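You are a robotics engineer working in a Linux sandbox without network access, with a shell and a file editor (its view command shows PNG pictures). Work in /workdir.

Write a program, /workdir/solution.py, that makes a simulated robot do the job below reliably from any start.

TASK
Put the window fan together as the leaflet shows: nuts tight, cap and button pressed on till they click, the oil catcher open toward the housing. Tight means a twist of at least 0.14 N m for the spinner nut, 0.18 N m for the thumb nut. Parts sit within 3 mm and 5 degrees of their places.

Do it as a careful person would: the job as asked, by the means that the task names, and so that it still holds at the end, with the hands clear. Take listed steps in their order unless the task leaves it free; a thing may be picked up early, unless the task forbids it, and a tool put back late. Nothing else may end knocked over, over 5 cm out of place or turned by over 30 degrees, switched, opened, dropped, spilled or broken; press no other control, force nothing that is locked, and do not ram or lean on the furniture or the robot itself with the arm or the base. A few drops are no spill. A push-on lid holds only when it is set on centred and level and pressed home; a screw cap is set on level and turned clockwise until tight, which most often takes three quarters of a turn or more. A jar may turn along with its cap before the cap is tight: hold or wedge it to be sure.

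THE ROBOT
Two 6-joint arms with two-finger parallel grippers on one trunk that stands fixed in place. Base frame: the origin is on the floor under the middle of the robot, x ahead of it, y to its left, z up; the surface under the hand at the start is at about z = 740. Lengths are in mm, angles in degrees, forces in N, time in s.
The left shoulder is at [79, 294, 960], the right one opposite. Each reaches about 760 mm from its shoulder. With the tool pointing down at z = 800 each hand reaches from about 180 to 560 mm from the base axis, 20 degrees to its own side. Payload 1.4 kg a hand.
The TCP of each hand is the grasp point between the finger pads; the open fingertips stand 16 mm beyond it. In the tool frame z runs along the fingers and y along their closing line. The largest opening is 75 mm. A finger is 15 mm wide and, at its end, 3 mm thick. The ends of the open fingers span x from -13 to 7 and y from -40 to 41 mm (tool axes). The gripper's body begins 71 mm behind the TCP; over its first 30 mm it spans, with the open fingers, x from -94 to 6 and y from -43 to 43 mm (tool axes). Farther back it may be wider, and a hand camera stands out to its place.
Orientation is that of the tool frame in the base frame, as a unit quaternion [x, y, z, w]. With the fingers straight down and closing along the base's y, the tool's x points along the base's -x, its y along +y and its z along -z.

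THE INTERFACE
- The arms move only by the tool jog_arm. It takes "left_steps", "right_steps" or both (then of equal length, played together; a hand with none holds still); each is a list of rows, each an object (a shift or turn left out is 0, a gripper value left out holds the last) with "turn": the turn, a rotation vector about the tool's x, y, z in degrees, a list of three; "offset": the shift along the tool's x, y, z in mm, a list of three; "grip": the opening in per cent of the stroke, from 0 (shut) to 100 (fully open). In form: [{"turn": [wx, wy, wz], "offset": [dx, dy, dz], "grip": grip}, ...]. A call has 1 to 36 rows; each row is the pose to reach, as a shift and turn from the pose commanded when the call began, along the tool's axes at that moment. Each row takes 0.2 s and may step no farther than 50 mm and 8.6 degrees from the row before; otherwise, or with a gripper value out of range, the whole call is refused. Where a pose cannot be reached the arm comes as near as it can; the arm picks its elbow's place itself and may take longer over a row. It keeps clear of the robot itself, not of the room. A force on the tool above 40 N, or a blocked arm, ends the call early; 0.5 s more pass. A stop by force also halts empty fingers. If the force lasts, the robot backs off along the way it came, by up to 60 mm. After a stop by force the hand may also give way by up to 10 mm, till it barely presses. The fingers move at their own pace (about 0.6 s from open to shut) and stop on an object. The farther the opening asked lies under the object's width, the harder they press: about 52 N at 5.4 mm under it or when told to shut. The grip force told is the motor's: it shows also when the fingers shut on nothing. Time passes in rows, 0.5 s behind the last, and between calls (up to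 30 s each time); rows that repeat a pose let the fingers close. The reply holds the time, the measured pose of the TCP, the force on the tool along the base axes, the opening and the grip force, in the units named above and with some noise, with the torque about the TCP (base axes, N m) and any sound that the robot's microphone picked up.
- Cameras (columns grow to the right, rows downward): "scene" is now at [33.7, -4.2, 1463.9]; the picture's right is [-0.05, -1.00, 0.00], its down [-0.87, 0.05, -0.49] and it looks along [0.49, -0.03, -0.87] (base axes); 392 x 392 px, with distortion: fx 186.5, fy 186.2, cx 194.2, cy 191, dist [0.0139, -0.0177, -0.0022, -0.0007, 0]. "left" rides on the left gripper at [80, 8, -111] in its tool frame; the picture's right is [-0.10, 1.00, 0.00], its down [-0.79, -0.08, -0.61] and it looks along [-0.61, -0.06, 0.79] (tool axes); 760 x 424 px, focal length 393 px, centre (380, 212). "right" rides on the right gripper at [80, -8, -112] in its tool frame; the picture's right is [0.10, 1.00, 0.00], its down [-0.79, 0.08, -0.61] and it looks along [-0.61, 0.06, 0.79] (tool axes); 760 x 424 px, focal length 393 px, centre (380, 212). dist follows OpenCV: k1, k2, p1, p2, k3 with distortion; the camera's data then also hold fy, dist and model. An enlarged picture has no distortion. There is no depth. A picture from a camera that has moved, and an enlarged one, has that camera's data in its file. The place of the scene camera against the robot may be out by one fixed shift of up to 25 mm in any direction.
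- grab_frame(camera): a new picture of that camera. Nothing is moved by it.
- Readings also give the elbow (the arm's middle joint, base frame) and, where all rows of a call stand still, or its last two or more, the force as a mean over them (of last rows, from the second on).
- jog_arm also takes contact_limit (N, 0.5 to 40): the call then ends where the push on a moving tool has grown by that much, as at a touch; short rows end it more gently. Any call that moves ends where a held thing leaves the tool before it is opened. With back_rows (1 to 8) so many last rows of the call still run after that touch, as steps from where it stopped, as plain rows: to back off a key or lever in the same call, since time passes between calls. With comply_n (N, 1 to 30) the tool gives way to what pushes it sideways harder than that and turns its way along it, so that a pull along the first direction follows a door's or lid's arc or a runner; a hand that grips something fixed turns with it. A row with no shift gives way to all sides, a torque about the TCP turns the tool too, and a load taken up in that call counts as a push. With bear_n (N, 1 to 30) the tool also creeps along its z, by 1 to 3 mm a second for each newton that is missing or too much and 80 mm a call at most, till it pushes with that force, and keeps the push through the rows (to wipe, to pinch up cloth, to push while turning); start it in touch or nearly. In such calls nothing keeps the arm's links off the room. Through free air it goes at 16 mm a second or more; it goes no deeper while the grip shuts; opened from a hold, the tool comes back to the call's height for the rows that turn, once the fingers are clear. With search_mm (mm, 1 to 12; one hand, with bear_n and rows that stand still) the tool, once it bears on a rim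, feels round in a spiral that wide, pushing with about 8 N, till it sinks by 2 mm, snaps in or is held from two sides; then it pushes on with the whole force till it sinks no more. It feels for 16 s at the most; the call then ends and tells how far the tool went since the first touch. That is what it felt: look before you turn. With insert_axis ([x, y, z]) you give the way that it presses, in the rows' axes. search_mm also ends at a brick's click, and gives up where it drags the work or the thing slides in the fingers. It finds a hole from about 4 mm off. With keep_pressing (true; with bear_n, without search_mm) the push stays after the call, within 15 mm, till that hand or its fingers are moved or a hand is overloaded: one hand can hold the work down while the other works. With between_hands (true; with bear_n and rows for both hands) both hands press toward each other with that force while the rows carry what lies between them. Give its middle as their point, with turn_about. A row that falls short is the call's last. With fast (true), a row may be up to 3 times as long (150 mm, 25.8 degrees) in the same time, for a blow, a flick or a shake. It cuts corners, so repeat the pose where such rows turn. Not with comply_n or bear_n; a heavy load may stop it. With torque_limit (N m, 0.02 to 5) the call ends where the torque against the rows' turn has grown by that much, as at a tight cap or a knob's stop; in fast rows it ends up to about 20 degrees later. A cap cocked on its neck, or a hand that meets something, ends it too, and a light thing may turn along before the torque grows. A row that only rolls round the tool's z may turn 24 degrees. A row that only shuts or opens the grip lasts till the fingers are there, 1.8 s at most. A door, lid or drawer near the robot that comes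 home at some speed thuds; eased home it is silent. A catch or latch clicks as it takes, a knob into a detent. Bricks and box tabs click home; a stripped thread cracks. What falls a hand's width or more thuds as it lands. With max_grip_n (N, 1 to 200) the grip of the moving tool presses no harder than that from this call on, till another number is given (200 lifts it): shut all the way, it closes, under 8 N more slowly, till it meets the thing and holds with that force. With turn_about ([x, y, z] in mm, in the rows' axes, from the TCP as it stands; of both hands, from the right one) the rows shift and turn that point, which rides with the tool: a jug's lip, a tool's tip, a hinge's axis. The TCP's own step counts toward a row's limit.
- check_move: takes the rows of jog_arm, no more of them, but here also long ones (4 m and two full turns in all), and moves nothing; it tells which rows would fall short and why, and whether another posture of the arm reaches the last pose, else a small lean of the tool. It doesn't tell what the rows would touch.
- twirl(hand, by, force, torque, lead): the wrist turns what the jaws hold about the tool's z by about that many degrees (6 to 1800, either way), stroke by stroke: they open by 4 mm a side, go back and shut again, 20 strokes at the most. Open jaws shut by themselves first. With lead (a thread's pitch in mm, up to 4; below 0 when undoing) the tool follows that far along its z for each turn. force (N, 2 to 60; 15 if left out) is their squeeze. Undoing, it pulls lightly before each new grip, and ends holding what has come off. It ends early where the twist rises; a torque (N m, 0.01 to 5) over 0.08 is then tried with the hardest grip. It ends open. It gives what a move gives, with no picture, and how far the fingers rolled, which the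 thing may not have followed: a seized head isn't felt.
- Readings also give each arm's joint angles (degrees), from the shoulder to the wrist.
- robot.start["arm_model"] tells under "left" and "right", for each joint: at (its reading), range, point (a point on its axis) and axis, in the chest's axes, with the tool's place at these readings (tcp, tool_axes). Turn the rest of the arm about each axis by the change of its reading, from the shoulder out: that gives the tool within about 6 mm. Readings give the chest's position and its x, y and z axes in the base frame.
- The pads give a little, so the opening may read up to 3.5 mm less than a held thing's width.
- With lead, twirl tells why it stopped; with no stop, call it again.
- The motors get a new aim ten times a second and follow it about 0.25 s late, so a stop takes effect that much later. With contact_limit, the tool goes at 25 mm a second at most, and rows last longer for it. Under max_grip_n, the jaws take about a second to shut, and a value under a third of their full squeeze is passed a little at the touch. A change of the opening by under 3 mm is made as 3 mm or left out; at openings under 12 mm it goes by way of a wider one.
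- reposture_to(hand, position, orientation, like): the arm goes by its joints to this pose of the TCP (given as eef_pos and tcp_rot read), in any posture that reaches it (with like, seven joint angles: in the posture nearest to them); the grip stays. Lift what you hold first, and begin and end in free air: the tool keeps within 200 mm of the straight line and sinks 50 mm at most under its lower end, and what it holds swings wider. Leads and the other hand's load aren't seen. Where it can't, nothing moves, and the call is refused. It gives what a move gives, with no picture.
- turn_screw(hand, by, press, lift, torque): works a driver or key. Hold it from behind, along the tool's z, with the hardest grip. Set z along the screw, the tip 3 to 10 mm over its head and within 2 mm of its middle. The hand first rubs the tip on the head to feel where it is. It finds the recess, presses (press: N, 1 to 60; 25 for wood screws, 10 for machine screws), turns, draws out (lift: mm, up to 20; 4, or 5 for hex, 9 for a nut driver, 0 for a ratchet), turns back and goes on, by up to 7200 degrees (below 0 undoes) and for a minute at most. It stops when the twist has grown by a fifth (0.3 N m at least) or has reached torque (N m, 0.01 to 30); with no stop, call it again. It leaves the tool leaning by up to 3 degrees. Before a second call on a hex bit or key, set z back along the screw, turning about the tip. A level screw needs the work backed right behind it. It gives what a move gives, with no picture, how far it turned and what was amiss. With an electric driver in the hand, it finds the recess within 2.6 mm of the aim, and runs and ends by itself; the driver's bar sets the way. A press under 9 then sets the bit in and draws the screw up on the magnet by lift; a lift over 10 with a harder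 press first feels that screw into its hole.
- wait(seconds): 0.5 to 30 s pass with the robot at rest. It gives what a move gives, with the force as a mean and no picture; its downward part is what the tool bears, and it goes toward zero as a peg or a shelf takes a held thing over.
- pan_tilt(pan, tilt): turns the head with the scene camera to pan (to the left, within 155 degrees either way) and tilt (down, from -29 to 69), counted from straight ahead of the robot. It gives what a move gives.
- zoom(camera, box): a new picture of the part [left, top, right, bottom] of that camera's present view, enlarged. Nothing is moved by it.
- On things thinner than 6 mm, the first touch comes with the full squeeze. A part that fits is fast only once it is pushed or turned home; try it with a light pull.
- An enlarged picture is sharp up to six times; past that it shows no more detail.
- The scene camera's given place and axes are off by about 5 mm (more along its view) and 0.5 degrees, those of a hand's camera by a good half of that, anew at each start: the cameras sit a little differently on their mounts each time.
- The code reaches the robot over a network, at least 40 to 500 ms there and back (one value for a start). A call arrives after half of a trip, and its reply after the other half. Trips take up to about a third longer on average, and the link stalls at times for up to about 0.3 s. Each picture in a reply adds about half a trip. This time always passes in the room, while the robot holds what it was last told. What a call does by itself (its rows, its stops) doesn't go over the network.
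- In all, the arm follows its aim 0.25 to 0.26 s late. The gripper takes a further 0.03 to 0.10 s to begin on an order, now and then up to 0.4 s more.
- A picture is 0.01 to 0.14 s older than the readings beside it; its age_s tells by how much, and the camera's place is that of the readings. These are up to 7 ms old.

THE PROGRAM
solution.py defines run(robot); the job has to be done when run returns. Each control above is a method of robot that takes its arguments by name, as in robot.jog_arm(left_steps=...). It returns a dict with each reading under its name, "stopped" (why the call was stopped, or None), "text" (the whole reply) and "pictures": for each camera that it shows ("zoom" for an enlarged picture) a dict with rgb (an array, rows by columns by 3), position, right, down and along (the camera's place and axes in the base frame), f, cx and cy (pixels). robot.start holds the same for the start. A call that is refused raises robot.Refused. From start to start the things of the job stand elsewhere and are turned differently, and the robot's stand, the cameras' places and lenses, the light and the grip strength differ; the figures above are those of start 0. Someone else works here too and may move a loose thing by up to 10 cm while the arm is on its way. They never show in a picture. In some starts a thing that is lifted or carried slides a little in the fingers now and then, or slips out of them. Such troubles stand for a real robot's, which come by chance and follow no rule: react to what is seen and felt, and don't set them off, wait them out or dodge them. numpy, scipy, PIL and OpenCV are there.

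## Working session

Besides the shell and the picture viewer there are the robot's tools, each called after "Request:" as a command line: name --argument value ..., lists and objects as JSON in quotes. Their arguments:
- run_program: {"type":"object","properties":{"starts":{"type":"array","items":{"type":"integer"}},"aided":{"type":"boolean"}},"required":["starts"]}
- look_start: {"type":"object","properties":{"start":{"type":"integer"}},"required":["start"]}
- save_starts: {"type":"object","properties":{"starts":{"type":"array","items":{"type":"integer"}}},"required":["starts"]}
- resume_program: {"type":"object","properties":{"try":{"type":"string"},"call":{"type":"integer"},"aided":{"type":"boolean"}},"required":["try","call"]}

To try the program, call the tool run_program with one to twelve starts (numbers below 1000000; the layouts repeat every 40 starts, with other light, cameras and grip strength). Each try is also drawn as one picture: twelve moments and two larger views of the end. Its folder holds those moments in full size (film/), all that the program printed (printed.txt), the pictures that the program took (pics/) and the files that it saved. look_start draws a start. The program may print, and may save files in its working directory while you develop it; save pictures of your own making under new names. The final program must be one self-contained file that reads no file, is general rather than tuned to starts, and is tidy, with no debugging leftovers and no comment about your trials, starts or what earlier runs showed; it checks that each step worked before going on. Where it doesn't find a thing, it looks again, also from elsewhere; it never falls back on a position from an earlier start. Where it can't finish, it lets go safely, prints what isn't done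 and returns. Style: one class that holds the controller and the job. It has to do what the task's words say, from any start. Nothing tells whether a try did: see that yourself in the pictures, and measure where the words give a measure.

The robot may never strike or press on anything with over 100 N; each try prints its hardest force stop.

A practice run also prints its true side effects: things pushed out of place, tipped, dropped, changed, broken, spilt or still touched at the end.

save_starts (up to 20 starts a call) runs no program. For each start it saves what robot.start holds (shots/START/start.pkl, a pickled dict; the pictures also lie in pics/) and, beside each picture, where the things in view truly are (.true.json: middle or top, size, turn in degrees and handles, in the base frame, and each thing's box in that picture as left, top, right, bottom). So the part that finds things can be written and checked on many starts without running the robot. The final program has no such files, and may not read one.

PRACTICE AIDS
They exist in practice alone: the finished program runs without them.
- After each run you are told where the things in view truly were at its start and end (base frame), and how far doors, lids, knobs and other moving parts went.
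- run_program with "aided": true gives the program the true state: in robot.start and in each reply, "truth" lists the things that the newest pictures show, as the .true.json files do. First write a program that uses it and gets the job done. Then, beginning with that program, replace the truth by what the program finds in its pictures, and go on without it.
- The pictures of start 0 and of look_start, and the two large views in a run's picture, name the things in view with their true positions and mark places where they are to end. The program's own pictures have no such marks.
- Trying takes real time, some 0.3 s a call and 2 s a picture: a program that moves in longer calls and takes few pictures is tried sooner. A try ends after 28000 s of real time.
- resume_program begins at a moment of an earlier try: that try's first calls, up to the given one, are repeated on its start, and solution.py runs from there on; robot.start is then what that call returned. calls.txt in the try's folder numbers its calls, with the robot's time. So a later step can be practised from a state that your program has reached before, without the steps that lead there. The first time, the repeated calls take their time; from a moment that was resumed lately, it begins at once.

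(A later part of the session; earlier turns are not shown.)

```bash
cd /workdir && cat src/h_work.py src/i_job.py dev/dbg.py dev/main.py tools/build.sh
```

```text
    # ------------------------------------------------------------ bringing things within reach

    def shove(self, arm, way, length, force, bearing=0.0):
        """Moves the tool against a drag, which it takes to be `force` at first, while it bears down with `bearing`."""
        start, done, load = arm.tool, 0.0, push(force * way - bearing * UP)
        with contextlib.suppress(RuntimeError):
            for _ in range(int(length / 10) + 6):
                self.move(arm, pose(way * min(done + 20, length)) @ start, load, 5)
                done = way @ (carry(arm.tool, PAD_POINT) - carry(start, PAD_POINT))
                D("  shove", done, load[:3], arm.links - arm.planned, G.r[arm.hand + "_contact_force"], level=2)  #D
                if done > length - 3:
                    break
                lags = self.strains(arm, arm.links)[:, :2] / FRICTION_LAG[:, None]
                load[:2] += 0.8 * np.linalg.lstsq(lags, (arm.planned - arm.links) / FRICTION_LAG, rcond=None)[0]
                load[:2] *= 20 / max(20, np.linalg.norm(load[:2]))
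        self.move(arm, pose(way * done) @ start)
        return done

    def easiest(self, tools, move, opening):
        """Of some tool poses that are to be shifted by `move`: the cost, the arm and the pose of the easiest."""
        costs = np.array([self.awkwardness(arm, tools, opening, self.obstacles(), 40)
                          + 0.3 * self.awkwardness(arm, pose(move + 30 * unit(move)) @ tools, opening, self.fixtures, 40)
                          for arm in self.arms])
        arm, tool = np.unravel_index(costs.argmin(), costs.shape)
        return costs.min(), self.arms[arm], tools[tool]

    def draw_housing(self):
        """Draws the housing to where all its seats are in reach, by its shaft or the near wall of its bore."""
        for _ in range(4):
            middle = self.housing.pose[:3, 3]
            move = np.array([410 + 60 * self.housing.pose[0, 1], self.fixtures[1].pose[1, 3], middle[2]]) - middle
            if np.abs(move / (14, 30, 1)).max() < 1:
                return
            way = unit(move)
            holds = np.array([pose(middle + way * out + UP * height) @ tool_down(yaw, tilt)
                              for yaw, tilt in grid(range(-30, 31, 10), range(0, 55, 5))
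                              for out, height in ((0, 66), *((out, 40) for out in (35, 45, 55) if way[0] < -0.8))])
            for length in np.linalg.norm(move) * np.array([1, 0.7, 0.4]):
                cost, arm, hold = self.easiest(holds, way * length, 22)
                if np.isfinite(cost):
                    break
            require(np.isfinite(cost), "the housing is out of reach")
            slack = np.argmax(clearance(shifts(np.outer(range(60), way)) @ hold, gripper_balls(0), [self.housing]) < 0)
            D("hook", arm.hand, cost, self.reach(arm, hold)[0].round(), slack, length)  #D
            self.make_way(arm)
            self.travel(arm, shift(z=40) @ hold, 22)
            self.move(arm, hold)
            self.grip(arm, 0)
            self.move(arm, pose(way * slack) @ hold, pace=4)
            moved = pose(way * self.shove(arm, way, length, 8.0))
            self.set_housing(moved @ self.housing.pose)
            self.move(arm, moved @ hold)
            self.grip(arm, 22)
            self.move(arm, shift(z=50) @ moved @ hold)
            self.park()
            self.watch_housing(40)
            self.survey([part for part in self.parts if not part.placed])

    def slide_board(self, board, goal):
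        """Slides a board to a place, with the shut fingers bearing on it."""
        move = np.r_[goal - board.pose[:2, 3], 0]
        way, things = unit(move), self.obstacles(*self.boards)
        spots = [pose(np.r_[board.pose[:2, 3], BOARD_TOP + 20] + (-out, side, 0)) @ tool_down(yaw, tilt)
                 for out, side, yaw, tilt in grid((60, 90, 120), (-25, 0, 25), range(-60, 61, 30), range(0, 50, 10))]
        spots = np.array(spots)[clearance(np.array(spots), gripper_balls(0), things) > 8]
        require(len(spots), "there is no room to slide the board")
        cost, arm, spot = self.easiest(spots, move, 0)
        require(np.isfinite(cost), "the board is out of reach")
        self.make_way(arm)
        self.travel(arm, shift(z=25) @ spot, 0)
        self.move(arm, shift(z=-8) @ spot, pace=4)
        self.move(arm, arm.tool, push(-14 * UP))
        board.pose = pose(way * self.shove(arm, way, np.linalg.norm(move), 6.0, 14.0)) @ board.pose
        self.move(arm, shift(z=40) @ arm.tool)
        self.park()
        found = self.seek_flat(board, 175, 60)[1]
        board.pose = found.pose
        D("board", found.match, board.pose[:2, 3] - goal, heading(board.pose[:3, 0]))  #D
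        self.survey([part for part in self.parts if not part.placed])

    def bring_in_reach(self, part):
        """Slides a board nearer if a part lies too far out on it."""
        for board in self.boards:
            on_it = (np.abs(carry(inverse(board.pose), part.pose[:3, 3])[:2]) < BOARD_HALF + 10).all()
            if on_it and part.pose[0, 3] > 650 and self.station(part, part.pose).cost.min() > 9:
                self.slide_board(board, board.pose[:2, 3] - (35, 0))
                return True
        return False

    # ------------------------------------------------------------ handling

    def pick(self, part):
        """Takes a part up; gives the plan for carrying it."""
        for _ in range(5):
            plan = self.plan(part)
            arm, tool = plan.arm, part.pose @ plan.grasp
            self.make_way(arm)
            self.travel(arm, pose(35 * way_off(tool)) @ tool, part.width + 14)
            self.trim(arm)
            require(self.inspect(arm, part), "it isn't where it was")
            change = to_six(inverse(tool) @ part.pose @ plan.grasp)
            if np.linalg.norm(change[:3]) < 15 and np.linalg.norm(change[3:]) < 8:
                break
        tool = part.pose @ plan.grasp
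        self.settle(arm, pose(16 * way_off(tool)) @ tool, 2.5)
        self.settle(arm, tool, 2.0)
        self.grip(arm, 0)
        D(" gripped", arm.opening, to_six(inverse(tool) @ arm.tool).round(1))  #D
        arm.held, arm.taken_at, arm.grasp = part, tool, inverse(tool) @ pose(tool[:3, 3] - arm.tool[:3, 3]) @ part.pose
        arm.grasp[1, 3] = inverse(plan.grasp)[1, 3]
        require(self.holds(arm), "the fingers missed it")
        self.move(arm, shift(z=25) @ tool, pace=5)
        require(self.holds(arm) and self.measure_grasp(arm), "it didn't come up well")
        return plan

    @staticmethod
    def holds(arm):
        return max(arm.held.width - 5, 0.6) < arm.opening < arm.held.width + 3

    def let_go(self, arm, rise=35):
        """Opens the fingers a little and draws them off upward."""
        part, tool = arm.held, arm.tool
        arm.lead, arm.bias = np.zeros((2, 6))
        arm.planned = arm.links
        self.follow(arm, [arm.links])
        arm.held = None
        self.grip(arm, part.width + 9)
        self.move(arm, pose(rise * way_off(tool)) @ tool, pace=6)

    def put_down(self, arm, tool):
        self.travel(arm, shift(z=20) @ tool)
        self.move(arm, shift(z=-3) @ tool, pace=4)
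        self.let_go(arm)

    @staticmethod
    def height(arm, goal):
        return (carry(arm.tool, PAD_POINT) - carry(goal, PAD_POINT))[2]

    def jiggle(self, arm, force):
        """Tugs what the tool holds to and fro, one way after another."""
        aim, strains = arm.planned + arm.bias + arm.strain, self.strains(arm, arm.links)
        twist = 0.07 * force * (arm.held.turns < 5)
        tugs = [push(force * turn(z=a)[:3, 0], twist * way) for a, way in zip((0, 180, 300, 120, 240, 60), (1, -1, -1, 1, 1, -1))]
        self.drive(arm, [aim + strains @ tug for tug in (*tugs, NO_LOAD) for _ in range(2)])

    def lower(self, arm, goal, floor):
        """Lowers a held part till it is `floor` mm over its seat, jiggling it where it catches; tells whether it got there."""
        mouth, clicks, forces = arm.held.engage, self.clicks, [1.2, 2.0, 3.0, 3.5, 4.0, 4.5]
        aim = height = self.height(arm, goal)
        while height > floor and self.clicks == clicks:
            aim = max(aim - (5 if height > mouth - 3 else 12), min(floor - 3, aim - 2))
            self.move(arm, shift(z=aim) @ goal, pace=3)
            before, height = height, self.height(arm, goal)
            D("  lower", aim, height, to_six(inverse(goal @ arm.grasp) @ arm.held.pose).round(1), TRUEZ(arm.held))  #D
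            while height > max(floor, aim + 5, before - 1):
                if not self.holds(arm) or len(forces) < (6 if height > mouth - 2.5 else 1):
                    return False
                aim = height - 5.5
                self.move(arm, shift(z=aim) @ goal)
                self.jiggle(arm, forces.pop(0))
                before, height = height, self.height(arm, goal)
                D("  jiggle", height, to_six(inverse(goal @ arm.grasp) @ arm.held.pose).round(1), TRUEZ(arm.held))  #D
        return True

    def aim_at_seat(self, arm, goal):
        """Looks at the held part and the fan; gives the tool's pose for the part at home."""
        part = arm.held
        require(self.holds(arm), "it slipped out of the fingers")
        held, seat = self.sight_fan(arm, part, self.held_guess(arm))
        require(seat is not None, "the fan isn't where it was")
        if held.match > 0.55:
            part.pose, arm.grasp = held.pose, inverse(arm.tool) @ held.pose
        else:
            require(self.measure_grasp(arm), "it has shifted in the fingers")
        return like(part, seat, goal @ arm.grasp) @ inverse(arm.grasp)

    def set_on(self, arm, tool):
        """Sets the held part on its seat or, if it is to be fastened, as far on as it goes freely."""
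        part = arm.held
        mouth = np.c_[STUDS, (37, 37)] if part.turns == 2 else corners((-25, -25, 0), (25, 25, 26)) if part.turns == 4 else np.zeros((1, 3))
        goal = like(part, self.housing.pose @ part.seat, tool @ arm.grasp) @ inverse(arm.grasp)
        self.travel(arm, shift(z=part.engage + 20) @ goal)
        self.trim(arm)
        goal = self.aim_at_seat(arm, goal)
        for offset in np.r_[np.zeros((3, 3)), circle(1.5, 0, 5), circle(2.8, 0, 6)]:
            self.settle(arm, shift(z=part.engage + 9) @ goal, 2.5, carry(arm.grasp, mouth))
            goal = pose(offset) @ self.aim_at_seat(arm, goal)
            self.settle(arm, shift(z=part.engage + 3) @ goal, 1.0, carry(arm.grasp, mouth))
            if self.lower(arm, goal, part.engage - 3 if part.fastening else 1.2):
                if part.fastening == "click":
                    self.press(arm, (8, 16))
                elif part.fastening:
                    self.move(arm, goal, pace=3)
                    self.jiggle(arm, 1.2)
                    D("  nut on", self.height(arm, goal), TRUEZ(part))  #D
                self.let_go(arm, 25)
                return
        raise RuntimeError("it doesn't go on")

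    def gap_under(self, arm, part):
        """Looks at a part on the fan; gives how high it sits over its seat, or None if it isn't on it."""
        found, seat = self.sight_fan(arm, part, guess(part.shape, part.pose, (2, 2, 4, 2, 2, 2), pose(carry(part.pose, part.middle))))
        if seat is None or found.match < 0.55:
            return None
        off = carry(found.pose, part.middle) - carry(seat, part.middle)
        turned = np.linalg.norm(to_six(inverse(like(part, seat, found.pose)) @ found.pose)[3:])
        D(" gap", off.round(1), turned, TRUEZ(part))  #D
        return off[2] if np.linalg.norm(off[:2]) < 4 and turned < 6 else None

    # ------------------------------------------------------------ fastening

    def press(self, arm, forces):
        """Bears down where the tool stands, ever harder, till something clicks."""
        tool = arm.tool
        for force in forces:
            if not self.clicks:
                self.follow(arm, [self.links_for(arm, shift(z=self.height(arm, tool) - 2) @ tool)] * 4, push(-force * UP))
                D("  press", force, to_six(inverse(tool) @ arm.tool).round(1), G.r[arm.hand + "_contact_force"])  #D

    def press_home(self, part):
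        """Presses on a part with the shut fingers till it clicks."""
        top = carry(part.pose, 2 * part.middle)
        tools = np.array([pose(top + 8 * UP) @ tool_down(yaw, tilt) @ shift(-1, 0, -16)
                          for yaw, tilt in grid(range(-180, 180, 20), range(0, 35, 5))])
        cost, arm, tool = self.easiest(tools, -UP, 4)
        require(np.isfinite(cost), "no hand can press it")
        self.make_way(arm)
        self.travel(arm, shift(z=15) @ tool, 4)
        self.settle(arm, tool, 1.5)
        self.move(arm, shift(z=-12) @ tool, pace=3)
        self.press(arm, (12, 18, 23, 27, 31))
        self.move(arm, shift(z=-8) @ tool)
        self.move(arm, shift(z=15) @ tool)
        self.grip(arm, part.width + 14)
        return arm

    def twist(self, arm, axis):
        """The clockwise torque that the tool puts on a nut, by how far the joints trail their aims."""
        rates = self.links_for(arm, about(axis, turn(z=-1)) @ arm.tool) - self.links_for(arm, arm.tool)
        return (arm.planned - arm.links) / SERVO_GIVE @ rates

    def screw_home(self, part):
        """Spins a nut down with a light grip, stroke by stroke, and tightens it with a firm one."""
        arm, stroke = self.stroke_for(part)
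        axis, middle, turned = (self.housing.pose @ part.seat)[:3, 3], len(stroke) // 2 - 1, 0
        D("stroke", arm.hand, len(stroke), angle(stroke[0][:3, 2], -UP))  #D
        self.make_way(arm)
        self.travel(arm, shift(z=28) @ stroke[middle], part.width + 12)
        found, seat = self.sight_fan(arm, part, guess(part.shape, part.pose, (2, 2, 4, 2, 2, 2)))
        require(seat is not None and found.match > 0.5, "it isn't on its thread")
        stroke, axis, gap, at = pose(seat[:3, 3] - axis) @ stroke, seat[:3, 3], np.clip(found.pose[2, 3] - seat[2, 3], 0, 7), middle
        for _ in range(1 + 400 // len(stroke)):
            rise = shift(z=max(gap - turned / 320, 0))
            self.regrip(arm, part, rise @ stroke[at::-1], 15)
            at, snug = 0, False
            for batch in np.array_split(range(1, len(stroke)), 1 + len(stroke) // 13):
                free = self.follow(arm, [self.links_for(arm, shift(z=-2) @ rise @ stroke[k]) for k in batch], fast=True, torque_limit=0.2)
                at = np.argmin([angle(T[:3, 0], arm.tool[:3, 0]) for T in stroke])
                D("  spin", turned + 10 * at, free, self.twist(arm, axis), G.r[arm.hand + "_wrist_torque"][2], self.height(arm, stroke[at]), TRUEZ(part))  #D
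                snug = not free or self.twist(arm, axis) > 0.2
                if snug:
                    break
            turned += 10 * at
            if snug:
                self.regrip(arm, part, rise @ stroke[np.linspace(at, middle, abs(at - middle) + 1, dtype=int)], 200)
                start, at = arm.tool, middle + 2
                for degrees in range(2, 22, 2):
                    self.move(arm, about(axis, turn(z=-degrees)) @ start)
                    D("  tighten", degrees, self.twist(arm, axis), G.r[arm.hand + "_wrist_torque"][2], TRUEZ(part))  #D
                    if degrees > 4 and self.twist(arm, axis) > part.fastening + TIGHTER:
                        arm.held, arm.grasp = part, inverse(arm.tool) @ self.housing.pose @ part.seat
                        self.let_go(arm, 25)
                        return arm
        raise RuntimeError("it doesn't get tight")

    def regrip(self, arm, part, tools, squeeze):
        """Lets go of a nut, goes round it by some poses and takes it again."""
        self.grip(arm, part.width + 10)
        self.move(arm, tools[0])
        self.follow(arm, [self.links_for(arm, T) for T in tools], fast=True)
        self.grip(arm, 0, squeeze)
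        require(abs(arm.opening - part.width) < 4, "the fingers missed it")

    # ------------------------------------------------------------ the job

    def get_ready(self):
        """Finds everything, calibrates the arms and draws the housing within reach."""
        if self.scene is None:
            self.call("pan_tilt", pan=0, tilt=60)
            picture = self.call("grab_frame", camera="scene")["pictures"]["scene"]
            self.scene = guess(None, given_pose(picture), (0.01, 0.01, 15, 0.6, 0.6, 0.01))
            self.park()
            for arm in self.arms:
                self.calibrate_mount(arm)
        self.survey(self.parts)
        for arm in self.arms:
            self.calibrate_arm(arm, 5 - len(arm.sightings))
            require(len(arm.sightings) >= 4, "a hand's camera doesn't find the housing")
        self.draw_housing()
        for arm in self.arms[::-1]:
            self.calibrate_arm(arm, 8 - len(arm.sightings))
        return True

    def advance(self, part):
        """Takes a part one step nearer to being fitted; tells whether it is."""
        if not part.placed:
            if part.pose is None:
                self.survey([other for other in self.parts if not other.placed])
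                require(part.pose is not None, "it isn't to be seen")
            if self.bring_in_reach(part):
                return False
            plan = self.pick(part)
            arm, self.clicks = plan.arm, 0
            if not plan.seated:
                self.put_down(arm, plan.end)
                return False
            self.watch_housing()
            self.set_on(arm, plan.end)
            gap = self.gap_under(arm, part)
            require(gap is not None and gap < (part.engage if part.fastening else 2.5), "it doesn't sit on its seat")
            part.placed, part.pose = True, shift(z=gap * bool(part.fastening)) @ self.housing.pose @ part.seat
        if part.fastening and not (part.fastening == "click" and self.clicks):
            arm = self.press_home(part) if part.fastening == "click" else self.screw_home(part)
            gap = self.gap_under(arm, part)
            require(gap is not None and gap < 2.5, "it isn't home")
        return True

    def back_off(self):
        """Puts back what a hand still holds and frees both hands."""
        for arm in self.arms:
            part = arm.held
            with contextlib.suppress(RuntimeError):
                if part and self.holds(arm):
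                    self.move(arm, shift(z=20 + part.engage * (arm.tool[2, 3] > arm.taken_at[2, 3] + 5)) @ arm.tool, pace=5)
                    self.put_down(arm, arm.taken_at)
            arm.held = None
            with contextlib.suppress(RuntimeError):
                if arm.tool[2, 3] < TABLE + 170:
                    self.grip(arm, arm.opening + 9)
                    self.move(arm, shift(z=50) @ arm.tool)

    def persist(self, step, part=None):
        """Repeats a step till it tells that it is done, backing off after each trouble."""
        trouble = "it takes too many moves"
        for _ in range(ATTEMPTS):
            try:
                if step(part) if part else step():
                    return
            except RuntimeError as error:
                trouble = str(error)
                D("TROUBLE", trouble)  #D
                self.back_off()
                if part and not part.placed:
                    part.pose = None
        raise RuntimeError(trouble)

    def assemble(self):
        try:
            self.persist(self.get_ready)
            for part in self.parts:
                self.persist(self.advance, part)
                part.done = True
                D("DONE", part.name, TRUEZ(part), "t", G.t)  #D
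            print("The fan is put together.")
        except RuntimeError as trouble:
            print(f"Not done: {', '.join(part.name for part in self.parts if not part.done)}. With the first of these, {trouble}.")
        for arm in self.arms * 2:
            with contextlib.suppress(RuntimeError):
                self.park(arm)


def run(robot):
    FanAssembly(robot).assemble()


# ---- dev only
import pickle as _pk, os as _os, time as _time, traceback as _tb
np.set_printoptions(precision=2,suppress=True,linewidth=250)
G=Record(n=0,t=0,truth={},off=np.eye(4),f=None,log=None,level=2,show=True,dir='.',replay=False)
def D(*a,level=1):
    if G.f is None: G.f=open(G.dir+'/dbg.txt','w')
    print(f'{G.n}'+'.'*(level-1),*[f'{x:.2f}' if isinstance(x,(float,np.floating)) else ' '.join(str(x).split()).replace('[ ','[') if isinstance(x,np.ndarray) else x for x in a],file=G.f); G.f.flush()
def SHOW(view,things,tag):
    if not G.show: return
    im=np.ascontiguousarray(view.rgb[...,::-1].astype(np.uint8))
    for t,c in zip(things,((0,0,255),(0,200,0),(255,0,255),(255,100,0))*9):
        for u in traced(view,t)[1]: cv2.circle(im,(int(u[0]*16),int(u[1]*16)),12,c,-1,cv2.LINE_AA,4)
    cv2.imwrite(f'{G.dir}/o{G.n:04d}_{tag}.jpg',im)
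def WHERE(part,gauge=False):
    if part.pose is None: return 'NONE'
    H=part.name=='housing'; T=part.pose@pose((0,-21,59.5) if H else part.middle); ts=G.truth.get('window fan housing' if H else part.name)
    s=f'{T[:3,3].round(1)} tilt {angle(T[:3,2],UP):.0f} dir {heading(T[:3,2]):.0f} yaw {heading(T[:3,0]):.1f}'
    if ts:
        t=min(ts,key=lambda t:np.linalg.norm(t['centre']-T[:3,3]))
        if gauge: G.off=pose((*t['centre'][:2],0))@turn(z=wrap(t['yaw']-heading(T[:3,0]))*.5)@pose((*-T[:2,3],0))
        s+=f" | err {(carry(G.off,T[:3,3])-t['centre']).round(1)} tilt {t['tilt']} yaw {t['yaw']}"
    return ' '.join(s.split())
def _note(r):
    G.t=r.get('t',G.t); by={}
    if 'left_eef_pos' in r: G.r=r
    for t in r.get('truth') or (): by.setdefault(t['name'],[]).append(t)
    for k,v in by.items():
        if k=='thumb nut' and len(v)==1: v=v+sorted(G.truth.get(k,[]),key=lambda t:-np.linalg.norm(np.subtract(t['centre'],v[0]['centre'])))[:1]
        G.truth[k]=v
def _pack(r):
    r=dict(r); r['pictures']={k:{**v,'rgb':cv2.imencode('.png',np.asarray(v['rgb']),[cv2.IMWRITE_PNG_COMPRESSION,1])[1].tobytes()} for k,v in r.get('pictures',{}).items()}; return r
class Rec:
    def __init__(s,robot):
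        s.robot=robot; s.start=robot.start; s.Refused=robot.Refused; G.log=open('log.pkl','wb'); _pk.dump(('start',{},_pack(robot.start)),G.log); _note(robot.start)
    def __getattr__(s,name):
        def f(**kw):
            G.n+=1
            try: r=getattr(s.robot,name)(**kw)
            except s.Refused as e: _pk.dump((name,kw,str(e)),G.log); D('REFUSED',name,e); raise
            _pk.dump((name,kw,_pack(r)),G.log); G.log.flush(); _note(r); _os.path.exists('/workdir/tmp/STOP') and 1/0
            if name not in('zoom','grab_frame','check_move'):
                x=[l for l in r['text'].split('\n') if l.split(':')[0] not in s.start and 'allow a turn' not in l and 'mean force' not in l and 'stops so far' not in l]
                if x: D('TEXT',x)
            return r
        return f
def TRUEZ(part):
    ts=G.truth.get(part.name); h=G.truth.get('window fan housing')
    if not ts or not h: return ''
    H=pose((*h[0]['centre'][:2],745))@turn(z=h[0]['yaw'])@shift(y=21); c=carry(H@part.seat,part.middle); t=min(ts,key=lambda t:np.linalg.norm(t['centre']-c))
    return f"T{(t['centre']-c).round().astype(int).tolist()}/{t['tilt']}/{t['yaw']:.0f}".replace(' ','')
def run(robot):
  try:
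    s=FanAssembly(robot if G.replay else Rec(robot)); G.s=s; s.assemble()
    v=s.scene_view(s.housing.pose[:3,3]+60*UP,160); SHOW(v,[],'end'); D('END',*[TRUEZ(p) for p in s.parts])
  except Exception: D(_tb.format_exc())
#!/bin/bash
# build.sh final | build.sh dev/xx.py
cd /workdir
if [ "$1" = final ]; then cat src/*.py | grep -v '#D$' > solution.py; else cat src/*.py dev/dbg.py ${1:-dev/main.py} > solution.py; fi
python -m py_compile solution.py && wc -l solution.py
```

```bash
cd /workdir && rm -f tmp/STOP && tools/build.sh dev/main.py && df -h /workdir | tail -1 && free -m && nproc && du -sh runs
```

```text
1720 solution.py
/dev/vda        252G  2.1G   80G   3% /
               total        used        free      shared  buff/cache   available
Mem:            3984         303        3753          13         104        3681
Swap:              0           0           0
2
682M	runs
```

Request:
run_program --starts '[5,0,7,8]' --aided true

```text
start 5: the program ran to its end; ended at 736 s after 362 calls; force stops 1, the hardest at 52 N; side effects: none; picture: runs/012_start5/film.png
truly, at the start (base frame, mm): window fan housing middle [568.0, -130.0, 799.0], turned -91.0 degrees; brass spacer middle [277.0, 51.0, 746.0], turned 39.0 degrees; grease ring middle [694.0, 208.0, 776.0], turned 165.0 degrees; fan wheel middle [444.0, 89.0, 765.0], turned 0.0 degrees; red washer middle [674.0, 35.0, 760.0], turned -90.0 degrees; fan guard middle [619.0, -410.0, 780.0], turned -90.0 degrees; oil catcher middle [414.0, 265.0, 775.0], turned 45.0 degrees; spinner nut middle [481.0, -280.0, 759.0], turned -103.0 degrees; thumb nut middle [353.0, -441.0, 748.0], turned 89.0 degrees; thumb nut middle [514.0, -554.0, 758.0], turned -75.0 degrees;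 guard cap middle [447.0, -393.0, 756.0], turned -60.0 degrees; speed button middle [359.0, -324.0, 750.0], turned -90.0 degrees; fan guard board middle [564.0, -430.0, 745.0], turned -90.0 degrees; fan wheel board middle [564.0, 140.0, 751.0], turned -90.0 degrees
truly, at the end (base frame, mm): window fan housing middle [470.0, -141.0, 799.0], turned -92.0 degrees; grease ring middle [490.0, -143.0, 796.0], turned 136.0 degrees; fan wheel middle [490.0, -141.0, 793.0], turned 118.0 degrees; red washer middle [491.0, -141.0, 810.0], turned -111.0 degrees; fan guard middle [619.0, -410.0, 780.0], turned -90.0 degrees; oil catcher middle [414.0, 265.0, 775.0], turned 45.0 degrees; spinner nut middle [481.0, -280.0, 759.0], turned -103.0 degrees; thumb nut middle [353.0, -441.0, 748.0], turned 89.0 degrees; thumb nut middle [514.0, -554.0, 758.0], turned -75.0 degrees; guard cap middle [447.0, -393.0, 756.0], turned -60.0 degrees; speed button middle [359.0, -324.0, 750.0], turned -90.0 degrees
Not done: spinner nut, fan guard, thumb nut, thumb nut, guard cap, oil catcher, speed button. With the first of these, no hand can take it as it lies.

start 0: the program ran to its end; ended at 1006 s after 561 calls; force stops 0; side effects: none; picture: runs/012_start0/film.png
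truly, at the start (base frame, mm): window fan housing middle [567.0, -35.0, 799.0], turned -84.0 degrees; brass spacer middle [263.0, 256.0, 746.0], turned -143.0 degrees; grease ring middle [681.0, 306.0, 776.0], turned -109.0 degrees; fan wheel middle [477.0, 181.0, 765.0], turned -90.0 degrees; red washer middle [674.0, 135.0, 760.0], turned -90.0 degrees; fan guard middle [589.0, -365.0, 780.0], turned 95.0 degrees; oil catcher middle [353.0, 356.0, 753.0], turned -93.0 degrees; spinner nut middle [364.0, -190.0, 753.0], turned 22.0 degrees; thumb nut middle [390.0, -240.0, 752.0], turned -101.0 degrees; thumb nut middle [414.0, -296.0, 758.0], turned 109.0 degrees; guard cap middle [342.0, -347.0, 746.0], turned 89.0 degrees; speed button middle [493.0, -197.0, 760.0], turned 70.0 degrees; fan wheel board middle [564.0, 240.0, 751.0], turned -90.0 degrees; fan guard board middle [564.0, -330.0, 745.0], turned -90.0 degrees
truly, at the end (base frame, mm): window fan housing middle [456.0, -52.0, 799.0], turned -88.0 degrees; grease ring middle [477.0, -53.0, 796.0], turned -153.0 degrees; fan wheel middle [476.0, -53.0, 793.0], turned -157.0 degrees; red washer middle [477.0, -52.0, 810.0], turned -112.0 degrees; fan guard middle [589.0, -365.0, 780.0], turned 95.0 degrees; oil catcher middle [353.0, 356.0, 753.0], turned -93.0 degrees; spinner nut middle [477.0, -52.0, 826.0], turned 165.0 degrees; thumb nut middle [390.0, -240.0, 752.0], turned -101.0 degrees; thumb nut middle [414.0, -296.0, 758.0], turned 109.0 degrees; guard cap middle [342.0, -347.0, 746.0], turned 89.0 degrees; speed button middle [493.0, -197.0, 760.0], turned 70.0 degrees
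Not done: spinner nut, fan guard, thumb nut, thumb nut, guard cap, oil catcher, speed button. With the first of these, it isn't home.

start 7: the program ran to its end; ended at 613 s after 223 calls; force stops 0; side effects: none; picture: runs/012_start7/film.png
truly, at the start (base frame, mm): window fan housing middle [550.0, -77.0, 799.0], turned 87.0 degrees; brass spacer middle [274.0, 183.0, 746.0], turned 14.0 degrees; grease ring middle [629.0, 230.0, 776.0], turned -90.0 degrees; fan wheel middle [477.0, 131.0, 765.0], turned -90.0 degrees; red washer middle [674.0, 85.0, 760.0], turned -90.0 degrees; fan guard middle [619.0, -360.0, 780.0], turned -90.0 degrees; oil catcher middle [365.0, 56.0, 765.0], turned -167.0 degrees; spinner nut middle [409.0, -230.0, 759.0], turned -11.0 degrees; thumb nut middle [493.0, -442.0, 758.0], turned 1.0 degrees; thumb nut middle [375.0, -444.0, 753.0], turned -86.0 degrees; guard cap middle [323.0, -351.0, 746.0], turned 66.0 degrees; speed button middle [493.0, -383.0, 760.0], turned 150.0 degrees; fan guard board middle [564.0, -380.0, 745.0], turned -90.0 degrees; fan wheel board middle [564.0, 190.0, 751.0], turned -90.0 degrees
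truly, at the end (base frame, mm): window fan housing middle [365.0, -98.0, 799.0], turned 83.0 degrees; brass spacer middle [274.0, 183.0, 746.0], turned 14.0 degrees; grease ring middle [629.0, 230.0, 776.0], turned -90.0 degrees; fan wheel middle [477.0, 131.0, 765.0], turned -90.0 degrees; fan guard middle [619.0, -360.0, 780.0], turned -90.0 degrees; oil catcher middle [365.0, 56.0, 765.0], turned -167.0 degrees; spinner nut middle [409.0, -230.0, 759.0], turned -11.0 degrees; thumb nut middle [493.0, -442.0, 758.0], turned 1.0 degrees; thumb nut middle [375.0, -444.0, 753.0], turned -86.0 degrees; guard cap middle [323.0, -351.0, 746.0], turned 66.0 degrees; speed button middle [493.0, -383.0, 760.0], turned 150.0 degrees
Not done: brass spacer, grease ring, fan wheel, red washer, spinner nut, fan guard, thumb nut, thumb nut, guard cap, oil catcher, speed button. With the first of these, the arm was stopped on its way.

start 8: the program ran to its end; ended at 586 s after 305 calls; force stops 0; side effects: fan case is still touched; picture: runs/012_start8/film.png
truly, at the start (base frame, mm): window fan housing middle [648.0, -34.0, 799.0], turned -88.0 degrees; brass spacer middle [523.0, 365.0, 756.0], turned 77.0 degrees; grease ring middle [771.0, 343.0, 776.0], turned 140.0 degrees; fan wheel middle [444.0, 207.0, 759.0], turned -141.0 degrees; red washer middle [776.0, 155.0, 760.0], turned -90.0 degrees; fan guard middle [723.0, -290.0, 780.0], turned -90.0 degrees; oil catcher middle [469.0, 358.0, 765.0], turned -129.0 degrees; spinner nut middle [482.0, -314.0, 753.0], turned -68.0 degrees; thumb nut middle [455.0, -231.0, 748.0], turned 90.0 degrees; thumb nut middle [450.0, -399.0, 748.0], turned 102.0 degrees; guard cap middle [546.0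, -459.0, 753.0], turned -23.0 degrees; speed button middle [575.0, -229.0, 760.0], turned 170.0 degrees
truly, at the end (base frame, mm): window fan housing middle [170.0, 480.0, 1016.0], turned 15.0 degrees; grease ring middle [164.0, 500.0, 1015.0], turned 154.0 degrees; fan wheel middle [163.0, 499.0, 1012.0], turned 178.0 degrees; fan guard middle [723.0, -290.0, 780.0], turned -90.0 degrees; oil catcher middle [444.0, 410.0, 753.0], turned -155.0 degrees; spinner nut middle [482.0, -314.0, 753.0], turned -68.0 degrees; thumb nut middle [455.0, -231.0, 748.0], turned 90.0 degrees; thumb nut middle [450.0, -399.0, 748.0], turned 102.0 degrees; guard cap middle [546.0, -459.0, 753.0], turned -23.0 degrees; speed button middle [575.0, -229.0, 760.0], turned 170.0 degrees
```

```bash
cd /workdir && grep -v '^[0-9]*\.' runs/012_start0/dbg.txt | cut -c1-190 | awk 'NR>35' | head -230
```

```text
111 found oil catcher 0.37 [354.1 350.5 752.9] tilt 1 dir 164 yaw -3.7 | err [ 2.3 2. -0.1] tilt 90 yaw -93.0
111 found guard cap 0.84 [ 334.6 -354.5 745.7] tilt 0 dir -24 yaw 0.0 | err [-1.7 -0.1 -0.3] tilt 0 yaw 89.0
111 found spinner nut 0.68 [ 358. -197.4 753. ] tilt 0 dir 138 yaw 0.0 | err [-1.3 0.2 -0. ] tilt 0 yaw 22.0
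111 found thumb nut 0.62 [ 406.9 -304.2 758.1] tilt 0 dir -29 yaw -0.0 | err [-1.8 -0.3 0.1] tilt 0 yaw 109.0
111 found thumb nut 0.52 [ 382.9 -247.5 752.3] tilt 44 dir -179 yaw -180.0 | err [-2.1 0.3 0.3] tilt 46 yaw -101.0
111 found red washer 0.71 [672. 124.9 760.4] tilt 0 dir 94 yaw 0.0 | err [ 0.6 -0.5 0.4] tilt 0 yaw -90.0
111 found speed button 0.50 [ 487.3 -205.6 760. ] tilt 0 dir -10 yaw -0.0 | err [-0.9 -0.2 -0. ] tilt 0 yaw 70.0
111 found brass spacer 0.61 [261.8 251.6 745.8] tilt 0 dir 157 yaw -0.0 | err [ 0.6 2.6 -0.2] tilt 0 yaw -143.0
131 plan brass spacer 4.88 direct 4.88 pick 1.39 place 1.66 True
131   way left [0. 0. 12.] 20 [-7. 11. 151. 19. 21. 94.] [-40. 61. 57. 41. 0. -2.]
134 inspect brass spacer 0.98 [263.3 251.1 745.2] tilt 0 dir -104 yaw -0.0 | err [ 2. 2.1 -0.8] tilt 0 yaw -143.0
137  gripped 20.20 [0.3 -1.1 0.7 0.3 -0.1 -0.2]
139 held brass spacer 0.99 [0.05 -0.07 0.07 -0.1 0.37 0.04] 20.20
140 watch 0.89 [455.9 -53.9 804.5] tilt 0 dir -161 yaw -87.0 | err [-0.4 0.3 5.5] tilt 0 yaw -86.0
144  seat using 0.80 498 [0.5 -0.1 1.7 -0. ] part 0.96 [-0.4 0. 0.5 0.1 -0.2 -0. ]
147  seat using 0.79 498 [-0.1 0.2 0.1 0. ] part 0.96 [0. 0. -0. 0. -0.1 -0. ]
151   lower 60.05 62.08 [0.8 -1.8 62.1 -0.3 0.2 -0.1] T[2,1,64]/1/-81
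152   lower 55.05 59.44 [0.8 -1.9 59.4 -0.3 0.2 -0.1] T[1,1,60]/1/-81
153   lower 50.05 53.91 [0.3 -1.2 53.9 -0.2 0.4 -0.1] T[0,1,56]/1/-81
154   lower 38.05 44.66 [0. -1.6 44.7 -0.3 0.5 -0. ] T[0,1,46]/1/-81
155   lower 26.05 32.17 [0.2 -1. 32.2 -0.3 0.6 0.1] T[0,1,34]/1/-81
156   lower 14.05 22.26 [0.2 -1.6 22.3 -0.5 0.6 0.1] T[0,1,24]/1/-81
157   lower 2.05 10.27 [0.4 -1.6 10.3 -0.4 0.6 0.1] T[0,1,12]/1/-81
158   lower -1.80 5.77 [0.1 -1.3 5.8 -0.3 0.6 0.1] T[0,0,6]/1/-81
159   lower -3.80 2.57 [0.1 -1.3 2.6 -0.4 0.6 0.1] T[0,1,4]/1/-81
160   lower -5.80 1.66 [-0. -1.6 1.7 -0.5 0.6 0.1] T[0,0,2]/1/-81
162   jiggle 3.80 [0.5 -1.4 3.8 -0.4 0.4 0. ] T[0,1,4]/1/-81
164   jiggle 2.69 [0.7 -1.3 2.7 -0.4 0.3 0. ] T[0,1,4]/1/-81
165   lower -3.70 1.35 [0.8 -1.1 1.4 -0.5 0.4 0. ] T[0,1,4]/1/-81
166   lower -5.70 -0.53 [0.4 -1.4 -0.5 -0.7 0.4 0.1] T[0,0,0]/1/-81
171  seat using 0.80 431 [-0.1 0.2 0.5 0.1] part 0.94 [-0.5 -0.2 0.1 0.4 0.2 0. ]
171  gap [1.1 -0.6 -0.5] 0.44 T[0,1,0]/0/-81
171 DONE brass spacer T[0,1,0]/0/-81 t 356.90
171 plan grease ring 4.58 direct 4.58 pick 2.29 place 1.69 True
171   way left [0. 78.1 48. ] -10 [6. 68. 42. 67. 11. -104.] [-32. 47. 77. 54. 12. -95.]
175 inspect grease ring 0.94 [683.1 296.1 777.4] tilt 0 dir -114 yaw -0.0 | err [ 3.5 -0.2 1.4] tilt 0 yaw -109.0
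180  gripped 2.10 [1.1 -0.7 -2. 0.2 0.2 0.2]
182 held grease ring 0.99 [-1.95 0.09 0.32 -0.2 -0.07 -0.7 ] 2.10
183 watch 0.91 [455.8 -53.8 804.5] tilt 0 dir -160 yaw -87.0 | err [-0.4 0.4 5.5] tilt 0 yaw -86.0
183 TIGHT travel -26.10 [18.91 16.2 ]
186  seat using 0.82 204 [-3.7 -6.7 -0.9 -1. ] part 0.37 [0.3 0.2 -1.5 0.5 0.4 -0. ]
187 held grease ring 0.56 [0.11 0.18 2.41 -0.3 -10.71 0.17] 1.80
189  seat using 0.87 200 [-5.3 -8.8 -0.5 -1.3] part 0.95 [-0.5 -0.3 1.4 -0.7 1.1 -0.2]
194   lower 30.27 33.34 [0.5 -0.2 33.6 0.2 -0.1 -0.1] T[-2,-1,34]/1/-154
195   lower 25.27 31.33 [0.9 -0.3 31.8 0.1 -0.3 -0.1] T[-1,-1,33]/1/-154
196   lower 13.27 18.73 [0.9 0.2 19. 0.2 -0.1 -0.1] T[-1,-1,19]/0/-154
197   lower 1.27 6.65 [0.6 0.2 7. 0.2 -0.2 -0. ] T[-1,-1,7]/0/-154
198   lower -1.80 4.24 [0.9 0.3 4.6 0.2 -0.2 -0. ] T[-1,-1,5]/0/-154
199   lower -3.80 2.55 [1.3 0.4 2.9 0.2 -0.2 -0. ] T[-1,-1,3]/0/-154
200   lower -5.80 -0.15 [1.3 0.4 0.3 0.2 -0.3 -0. ] T[-1,-1,0]/0/-154
204  seat using 0.86 225 [-5. -8.1 0.1 -1.3] part 0.97 [-0.2 -0. -0.4 -0. 0.4 -0. ]
204  gap [0.4 -1.2 -0.5] 0.09 T[0,-1,0]/0/-153
204 DONE grease ring T[0,-1,0]/0/-153 t 413.70
204 plan fan wheel 5.23 direct 5.23 pick 1.50 place 2.15 True
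204   way left [0. 0. 27.] 20 [-18. 39. 99. 28. -14. -45.] [-40. 60. 54. 46. 0. -2.]
206 inspect fan wheel 0.99 [474.4 173.5 765.7] tilt 0 dir -93 yaw 0.0 | err [-0.3 0.8 0.7] tilt 0 yaw -90.0
209  gripped 38.90 [0.8 0.3 0.8 0.1 -0.1 -0.1]
211 held fan wheel 0.93 [-0.75 0.02 1. -0.11 -0.02 0.05] 38.90
212 watch 0.86 [451.2 -60.9 804.5] tilt 0 dir -164 yaw -88.2 | err [-1. 0.3 5.5] tilt 0 yaw -88.0
215  seat using 0.84 210 [0.2 0.1 0. 0.2] part 0.99 [-0. 0. 0. 0. 0.2 -0. ]
219  seat using 0.89 210 [0.3 0.2 -0.1 0.2] part 0.97 [-0.1 -0. 0.1 0.1 -0. -0. ]
224   lower 52.18 52.65 [-0.8 -1.2 52.7 -0.2 0.1 0. ] T[-2,-2,52]/0/-157
225   lower 47.18 45.99 [-1.6 -0.6 46. -0. 0.3 0.1] T[-2,-1,46]/0/-157
226   lower 35.18 34.27 [-1.7 -0.5 34.3 -0.1 0.4 0.1] T[-2,-1,34]/0/-157
227   lower 23.18 23.76 [-1.5 -0.3 23.8 -0. 0.3 0.1] T[-2,-1,24]/1/-157
228   lower 11.18 12.75 [-1.4 -0.1 12.8 0.1 0.1 0.1] T[-2,-1,12]/1/-157
229   lower -0.82 0.56 [-1.6 0. 0.6 0.1 0.1 0.1] T[-1,-1,0]/1/-157
233  seat using 0.74 293 [0.2 0.6 0.5 0.1] part 0.95 [-0.1 -0. 1.3 0.1 -0.3 0. ]
233  gap [-0.9 1.1 1.1] 0.36 T[-1,-1,0]/0/-157
233 DONE fan wheel T[-1,-1,0]/0/-157 t 459.60
233 plan red washer 9.41 direct 9.41 pick 3.38 place 2.56 True
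233   way left [0. 0. 9.] 35 [-14. 74. 38. 32. 4. 5.] [-41. 44. 84. 16. -1. -1.]
236 inspect red washer 0.97 [673.2 120.4 761.4] tilt 0 dir -156 yaw 0.0 | err [ 1.8 -5. 1.4] tilt 0 yaw -90.0
240  gripped 23.70 [0.9 -0.3 -0.8 -0.2 -0. 0. ]
242 held red washer 0.96 [1.85 -0.09 1.43 -0.67 -0.24 0.48] 23.70
243 watch 0.92 [451.5 -60.6 804.5] tilt 0 dir -166 yaw -88.2 | err [-0.7 0.5 5.5] tilt 0 yaw -88.0
247  seat using 0.74 296 [-0.5 -0. -0.4 -0. ] part 0.96 [-0.1 -0. 0.2 -0.1 0.1 0.1]
250  seat using 0.75 305 [0.1 0.3 -0.2 0.2] part 0.96 [0.1 0. -0.2 0.1 -0.1 -0. ]
252   lower 17.65 18.66 [0.1 -0.4 18.7 -0. -0.3 -0. ] T[-1,0,19]/0/-112
253   lower 12.65 12.77 [-0.4 -0.2 12.8 0.1 -0.1 -0.1] T[-1,1,14]/0/-112
254   lower 0.65 1.77 [0.4 -0.4 1.8 0. -0.2 -0.1] T[-1,0,3]/0/-112
255   lower -1.80 -0.33 [0.9 -0.6 -0.3 -0. -0.3 -0.1] T[0,0,1]/0/-112
260  seat using 0.81 292 [-0.1 -0.3 0.5 0.1] part 0.95 [-0.4 -0.8 -0. -0.2 -0. -0. ]
260  gap [0.5 -0.9 -0.5] 0.21 T[-1,0,0]/0/-112
260 DONE red washer T[-1,0,0]/0/-112 t 499.50
260 plan spinner nut 5.60 direct 5.60 pick 1.14 place 3.29 True
260   way right [0. 0. 9.] 10 [17. 31. 121. 31. 9. 99.] [31. 56. 56. 61. -7. -29.]
265 inspect spinner nut 0.89 [ 359.8 -196.7 754.6] tilt 1 dir 57 yaw -0.0 | err [0.5 0.9 1.6] tilt 0 yaw 22.0
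268  gripped 30.40 [-0.2 -1.2 0. 0.4 -0.1 0.1]
270 held spinner nut 0.79 [0.34 0.15 0.04 -0.27 0.54 0.08] 30.40
271 watch 0.90 [451.5 -60.7 804.5] tilt 0 dir -168 yaw -88.2 | err [-0.7 0.5 5.5] tilt 0 yaw -88.0
275  seat using 0.96 174 [-0.2 -0.4 0.6 -0.1] part 0.88 [0.3 -0.2 -0.5 -0.9 0. 0.2]
278  seat using 0.96 158 [-0.6 -0.1 -0.3 -0. ] part 0.90 [0. -0. -0. 0.3 0.2 -0.1]
281   lower 10.54 13.79 [0.4 1.1 13.8 0. 0.1 -0. ] T[-1,1,12]/1/165
282   lower 8 12.20 [0.3 0.9 12.2 -0.1 0.1 -0.1] T[-1,1,12]/1/165
283   lower 6 11.45 [0.2 0.7 11.4 -0.1 0.1 -0.1] T[0,0,10]/1/165
285   jiggle 10.32 [1. 0.8 10.3 -0.1 -0.1 0. ] T[0,-1,8]/0/165
287   nut on 9.47 T[0,-1,8]/0/165
292  seat using 0.95 170 [-1.6 1.6 -0.2 0.3] part 0.90 [-0.2 -0.5 0.8 -0.9 0.5 0. ]
292  gap [-0.7 -1.6 10.6] 0.67 T[0,-1,8]/0/165
292 stroke right 22 5.00
295  seat using 0.92 160 [-0.7 0.4 -0.2 0. ] part 0.86 [-1.9 -0.8 -0. -0.2 -0.2 0. ]
300   spin 110 True 0.02 0.05 1.72 T[0,-1,8]/0/55
301   spin 210 True 0.37 0.04 1.15 T[0,-1,8]/0/-45
307   tighten 2 0.06 0.05 T[0,-1,8]/0/-47
308   tighten 4 0.04 0.04 T[0,-1,8]/0/-49
309   tighten 6 0.09 0.02 T[0,-1,8]/0/-50
310   tighten 8 0.04 0.01 T[0,-1,8]/0/-53
311   tighten 10 0.08 0.00 T[0,-1,8]/0/-55
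312   tighten 12 0.09 0.04 T[0,-1,8]/0/-57
313   tighten 14 0.12 0.05 T[0,-1,8]/0/-59
314   tighten 16 0.17 0.05 T[0,-1,8]/0/-60
315   tighten 18 0.12 0.07 T[0,-1,8]/0/-62
316   tighten 20 0.12 0.05 T[0,-1,8]/0/-64
322   spin 320 True 0.06 0.05 0.34 T[0,-1,8]/0/-173
323   spin 420 True 0.15 0.04 -0.15 T[0,-1,6]/0/87
329   spin 530 True 0.08 0.02 0.96 T[0,-1,6]/0/-22
330   spin 630 True 0.15 0.02 0.16 T[0,-1,6]/0/-122
336   spin 740 True 0.04 0.07 -0.60 T[0,-1,6]/0/129
337   spin 840 True 0.37 0.07 -0.76 T[0,-1,6]/0/30
343   tighten 2 0.06 0.05 T[0,-1,6]/0/29
344   tighten 4 0.09 0.08 T[0,-1,6]/0/27
345   tighten 6 0.04 0.06 T[0,-1,6]/0/24
346   tighten 8 0.10 0.06 T[0,-1,6]/0/22
347   tighten 10 0.12 0.06 T[0,-1,6]/0/20
348   tighten 12 0.12 0.06 T[0,-1,6]/0/18
349   tighten 14 0.13 0.09 T[0,-1,6]/0/16
350   tighten 16 0.11 0.03 T[0,-1,6]/0/14
351   tighten 18 0.10 0.06 T[0,-1,6]/0/12
352   tighten 20 0.12 0.04 T[0,-1,6]/0/9
358   spin 950 True 0.05 0.09 -0.92 T[0,-1,4]/0/-101
359   spin 1050 True 0.15 0.06 -1.27 T[0,-1,4]/0/159
365   spin 1160 True 0.08 0.07 -1.61 T[0,-1,4]/0/49
366   spin 1260 True 0.29 0.02 -2.07 T[0,-1,4]/0/-51
372   tighten 2 0.04 0.06 T[0,-1,4]/0/-53
373   tighten 4 0.11 0.04 T[0,-1,4]/0/-54
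374   tighten 6 0.08 0.04 T[0,-1,4]/0/-56
375   tighten 8 0.07 0.07 T[0,-1,4]/0/-59
376   tighten 10 0.11 0.06 T[0,-1,4]/0/-61
377   tighten 12 0.13 0.07 T[0,-1,4]/0/-63
378   tighten 14 0.10 0.04 T[0,-1,4]/0/-65
379   tighten 16 0.14 0.09 T[0,-1,4]/0/-67
380   tighten 18 0.24 0.05 T[0,-1,4]/0/-68
381   tighten 20 0.05 0.00 T[0,-1,4]/0/-71
387   spin 1370 True 0.08 0.00 -1.39 T[0,-1,4]/0/-179
388   spin 1470 True 0.25 0.06 -1.76 T[0,-1,4]/0/81
394   tighten 2 0.06 0.03 T[0,-1,4]/0/79
395   tighten 4 0.10 0.01 T[0,-1,4]/0/78
396   tighten 6 0.11 0.04 T[0,-1,4]/0/76
397   tighten 8 0.10 0.03 T[0,-1,4]/0/73
398   tighten 10 0.09 0.05 T[0,-1,4]/0/72
399   tighten 12 0.09 0.05 T[0,-1,4]/0/70
400   tighten 14 0.15 0.02 T[0,-1,4]/0/68
401   tighten 16 0.12 0.08 T[0,-1,4]/0/66
402   tighten 18 0.15 0.08 T[0,-1,4]/0/64
403   tighten 20 0.02 0.05 T[0,-1,4]/0/62
409   spin 1580 True 0.11 0.06 -1.97 T[0,-1,2]/0/-48
410   spin 1680 True 0.37 0.02 -2.36 T[0,-1,2]/0/-148
416   tighten 2 0.13 0.05 T[0,-1,2]/0/-149
417   tighten 4 0.11 0.08 T[0,-1,2]/0/-152
418   tighten 6 0.14 0.07 T[0,-1,2]/0/-153
419   tighten 8 0.11 0.03 T[0,-1,2]/0/-156
420   tighten 10 0.09 0.02 T[0,-1,2]/0/-158
421   tighten 12 0.13 0.04 T[0,-1,2]/0/-160
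422   tighten 14 0.12 0.05 T[0,-1,2]/0/-162
423   tighten 16 0.16 0.09 T[0,-1,2]/0/-164
424   tighten 18 0.08 0.07 T[0,-1,2]/0/-166
425   tighten 20 0.17 0.08 T[0,-1,2]/0/-168
431   spin 1790 True 0.09 0.06 -3.00 T[0,-1,2]/0/82
432   spin 1890 True 0.16 0.04 -3.87 T[0,-1,2]/0/-19
438   spin 2000 True 0.13 0.01 -3.33 T[0,-1,2]/0/-129
439   spin 2100 True 0.45 0.27 -4.20 T[0,-1,0]/0/165
445   tighten 2 0.32 0.16 T[0,-1,0]/0/165
446   tighten 4 0.55 0.43 T[0,-1,0]/0/165
447   tighten 6 0.56 0.46 T[0,-1,0]/0/165
452  seat using 0.94 160 [-0.9 0. -0.4 -0.1] part 0.85 [-1.8 -1. 3.5 -0.3 0.1 0. ]
452  gap [-0.9 -1.2 3.3] 0.20 T[0,-1,0]/0/165
452 TROUBLE it isn't home
454 stroke right 22 5.00
457  seat using 0.97 144 [-0.4 -0.2 0.1 -0.2] part 0.84 [-1.2 -1.3 3.9 0. 0. -0. ]
462 TEXT ['stopped in row 4 (right hand): the torque grew by the amount asked; the commanded pose is now the measured one']
463   spin 20 False -0.06 0.04 -1.04 T[0,-1,0]/0/165
468   tighten 2 0.27 0.14 T[0,-1,0]/0/165
469   tighten 4 0.51 0.44 T[0,-1,0]/0/165
470   tighten 6 0.54 0.47 T[0,-1,0]/0/165
475  seat using 0.88 159 [-2.2 -0.6 -2.2 -0.1] part 0.83 [-3.4 -1.8 1.2 -0.3 0.4 0. ]
475  gap [-0.8 -1.1 3.3] 0.18 T[0,-1,0]/0/165
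475 TROUBLE it isn't home
477 stroke right 22 5.00
480  seat using 0.96 145 [-0.6 0.1 -0. -0.1] part 0.84 [-1.9 -1.3 3.1 -0.2 -0.1 -0. ]
485 TEXT ['stopped in row 2 (right hand): the torque grew by the amount asked; the commanded pose is now the measured one']
486   spin 0 False -0.03 -0.02 -1.93 T[0,-1,0]/0/170
491   tighten 2 0.32 0.19 T[0,-1,0]/0/170
492   tighten 4 0.36 0.25 T[0,-1,0]/0/168
493   tighten 6 0.35 0.21 T[0,-1,0]/0/166
494   tighten 8 0.38 0.29 T[0,-1,0]/0/165
495   tighten 10 0.30 0.24 T[0,-1,0]/0/165
496   tighten 12 0.40 0.27 T[0,-1,0]/0/165
497   tighten 14 0.50 0.46 T[0,-1,0]/0/165
502  seat using 0.88 125 [-1.1 0.5 0.1 -0. ] part 0.83 [-1.9 -0.5 2.3 0.4 0.8 0. ]
502  gap [-0.8 -1. 3. ] 0.92 T[0,-1,0]/0/165
502 TROUBLE it isn't home
504 stroke right 22 5.00
507  seat using 0.99 143 [-0.5 0.2 -0. -0.1] part 0.86 [-1.5 -1. 2.2 -0.2 -0.3 0. ]
512 TEXT ['stopped in row 2 (right hand): the torque grew by the amount asked; the commanded pose is now the measured one']
513   spin 0 False 0.04 -0.04 -1.01 T[0,-1,0]/0/170
518   tighten 2 0.21 0.12 T[0,-1,0]/0/169
519   tighten 4 0.33 0.21 T[0,-1,0]/0/168
520   tighten 6 0.31 0.19 T[0,-1,0]/0/167
521   tighten 8 0.37 0.25 T[0,-1,0]/0/165
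522   tighten 10 0.35 0.28 T[0,-1,0]/0/165
523   tighten 12 0.37 0.29 T[0,-1,0]/0/165
524   tighten 14 0.49 0.34 T[0,-1,0]/0/165
529  seat using 0.86 133 [-0.7 0.6 -0.5 -0.1] part 0.84 [-1.4 -0.3 3. 0.4 0.7 0. ]
529  gap [-0.9 -1. 3. ] 0.79 T[0,-1,0]/0/165
529 TROUBLE it isn't home
531 stroke right 22 5.00
534  seat using 0.97 144 [-0.3 0.3 -0.1 -0.2] part 0.86 [-1. -1. 3.6 -0.3 0.2 0. ]
539 TEXT ['stopped in row 2 (right hand): the torque grew by the amount asked; the commanded pose is now the measured one']
540   spin 0 False 0.06 -0.02 -1.65 T[0,-1,0]/0/169
545   tighten 2 0.21 0.18 T[0,-1,0]/0/169
546   tighten 4 0.21 0.18 T[0,-1,0]/0/167
547   tighten 6 0.32 0.23 T[0,-1,0]/0/166
548   tighten 8 0.40 0.33 T[0,-1,0]/0/165
549   tighten 10 0.43 0.29 T[0,-1,0]/0/165
550   tighten 12 0.39 0.34 T[0,-1,0]/0/165
551   tighten 14 0.45 0.42 T[0,-1,0]/0/165
556  seat using 0.89 145 [-1.2 0.3 -0.1 -0. ] part 0.83 [-1.8 -0.3 3. 0.1 0.6 -0. ]
556  gap [-0.7 -0.9 3. ] 0.71 T[0,-1,0]/0/165
556 TROUBLE it isn't home
```

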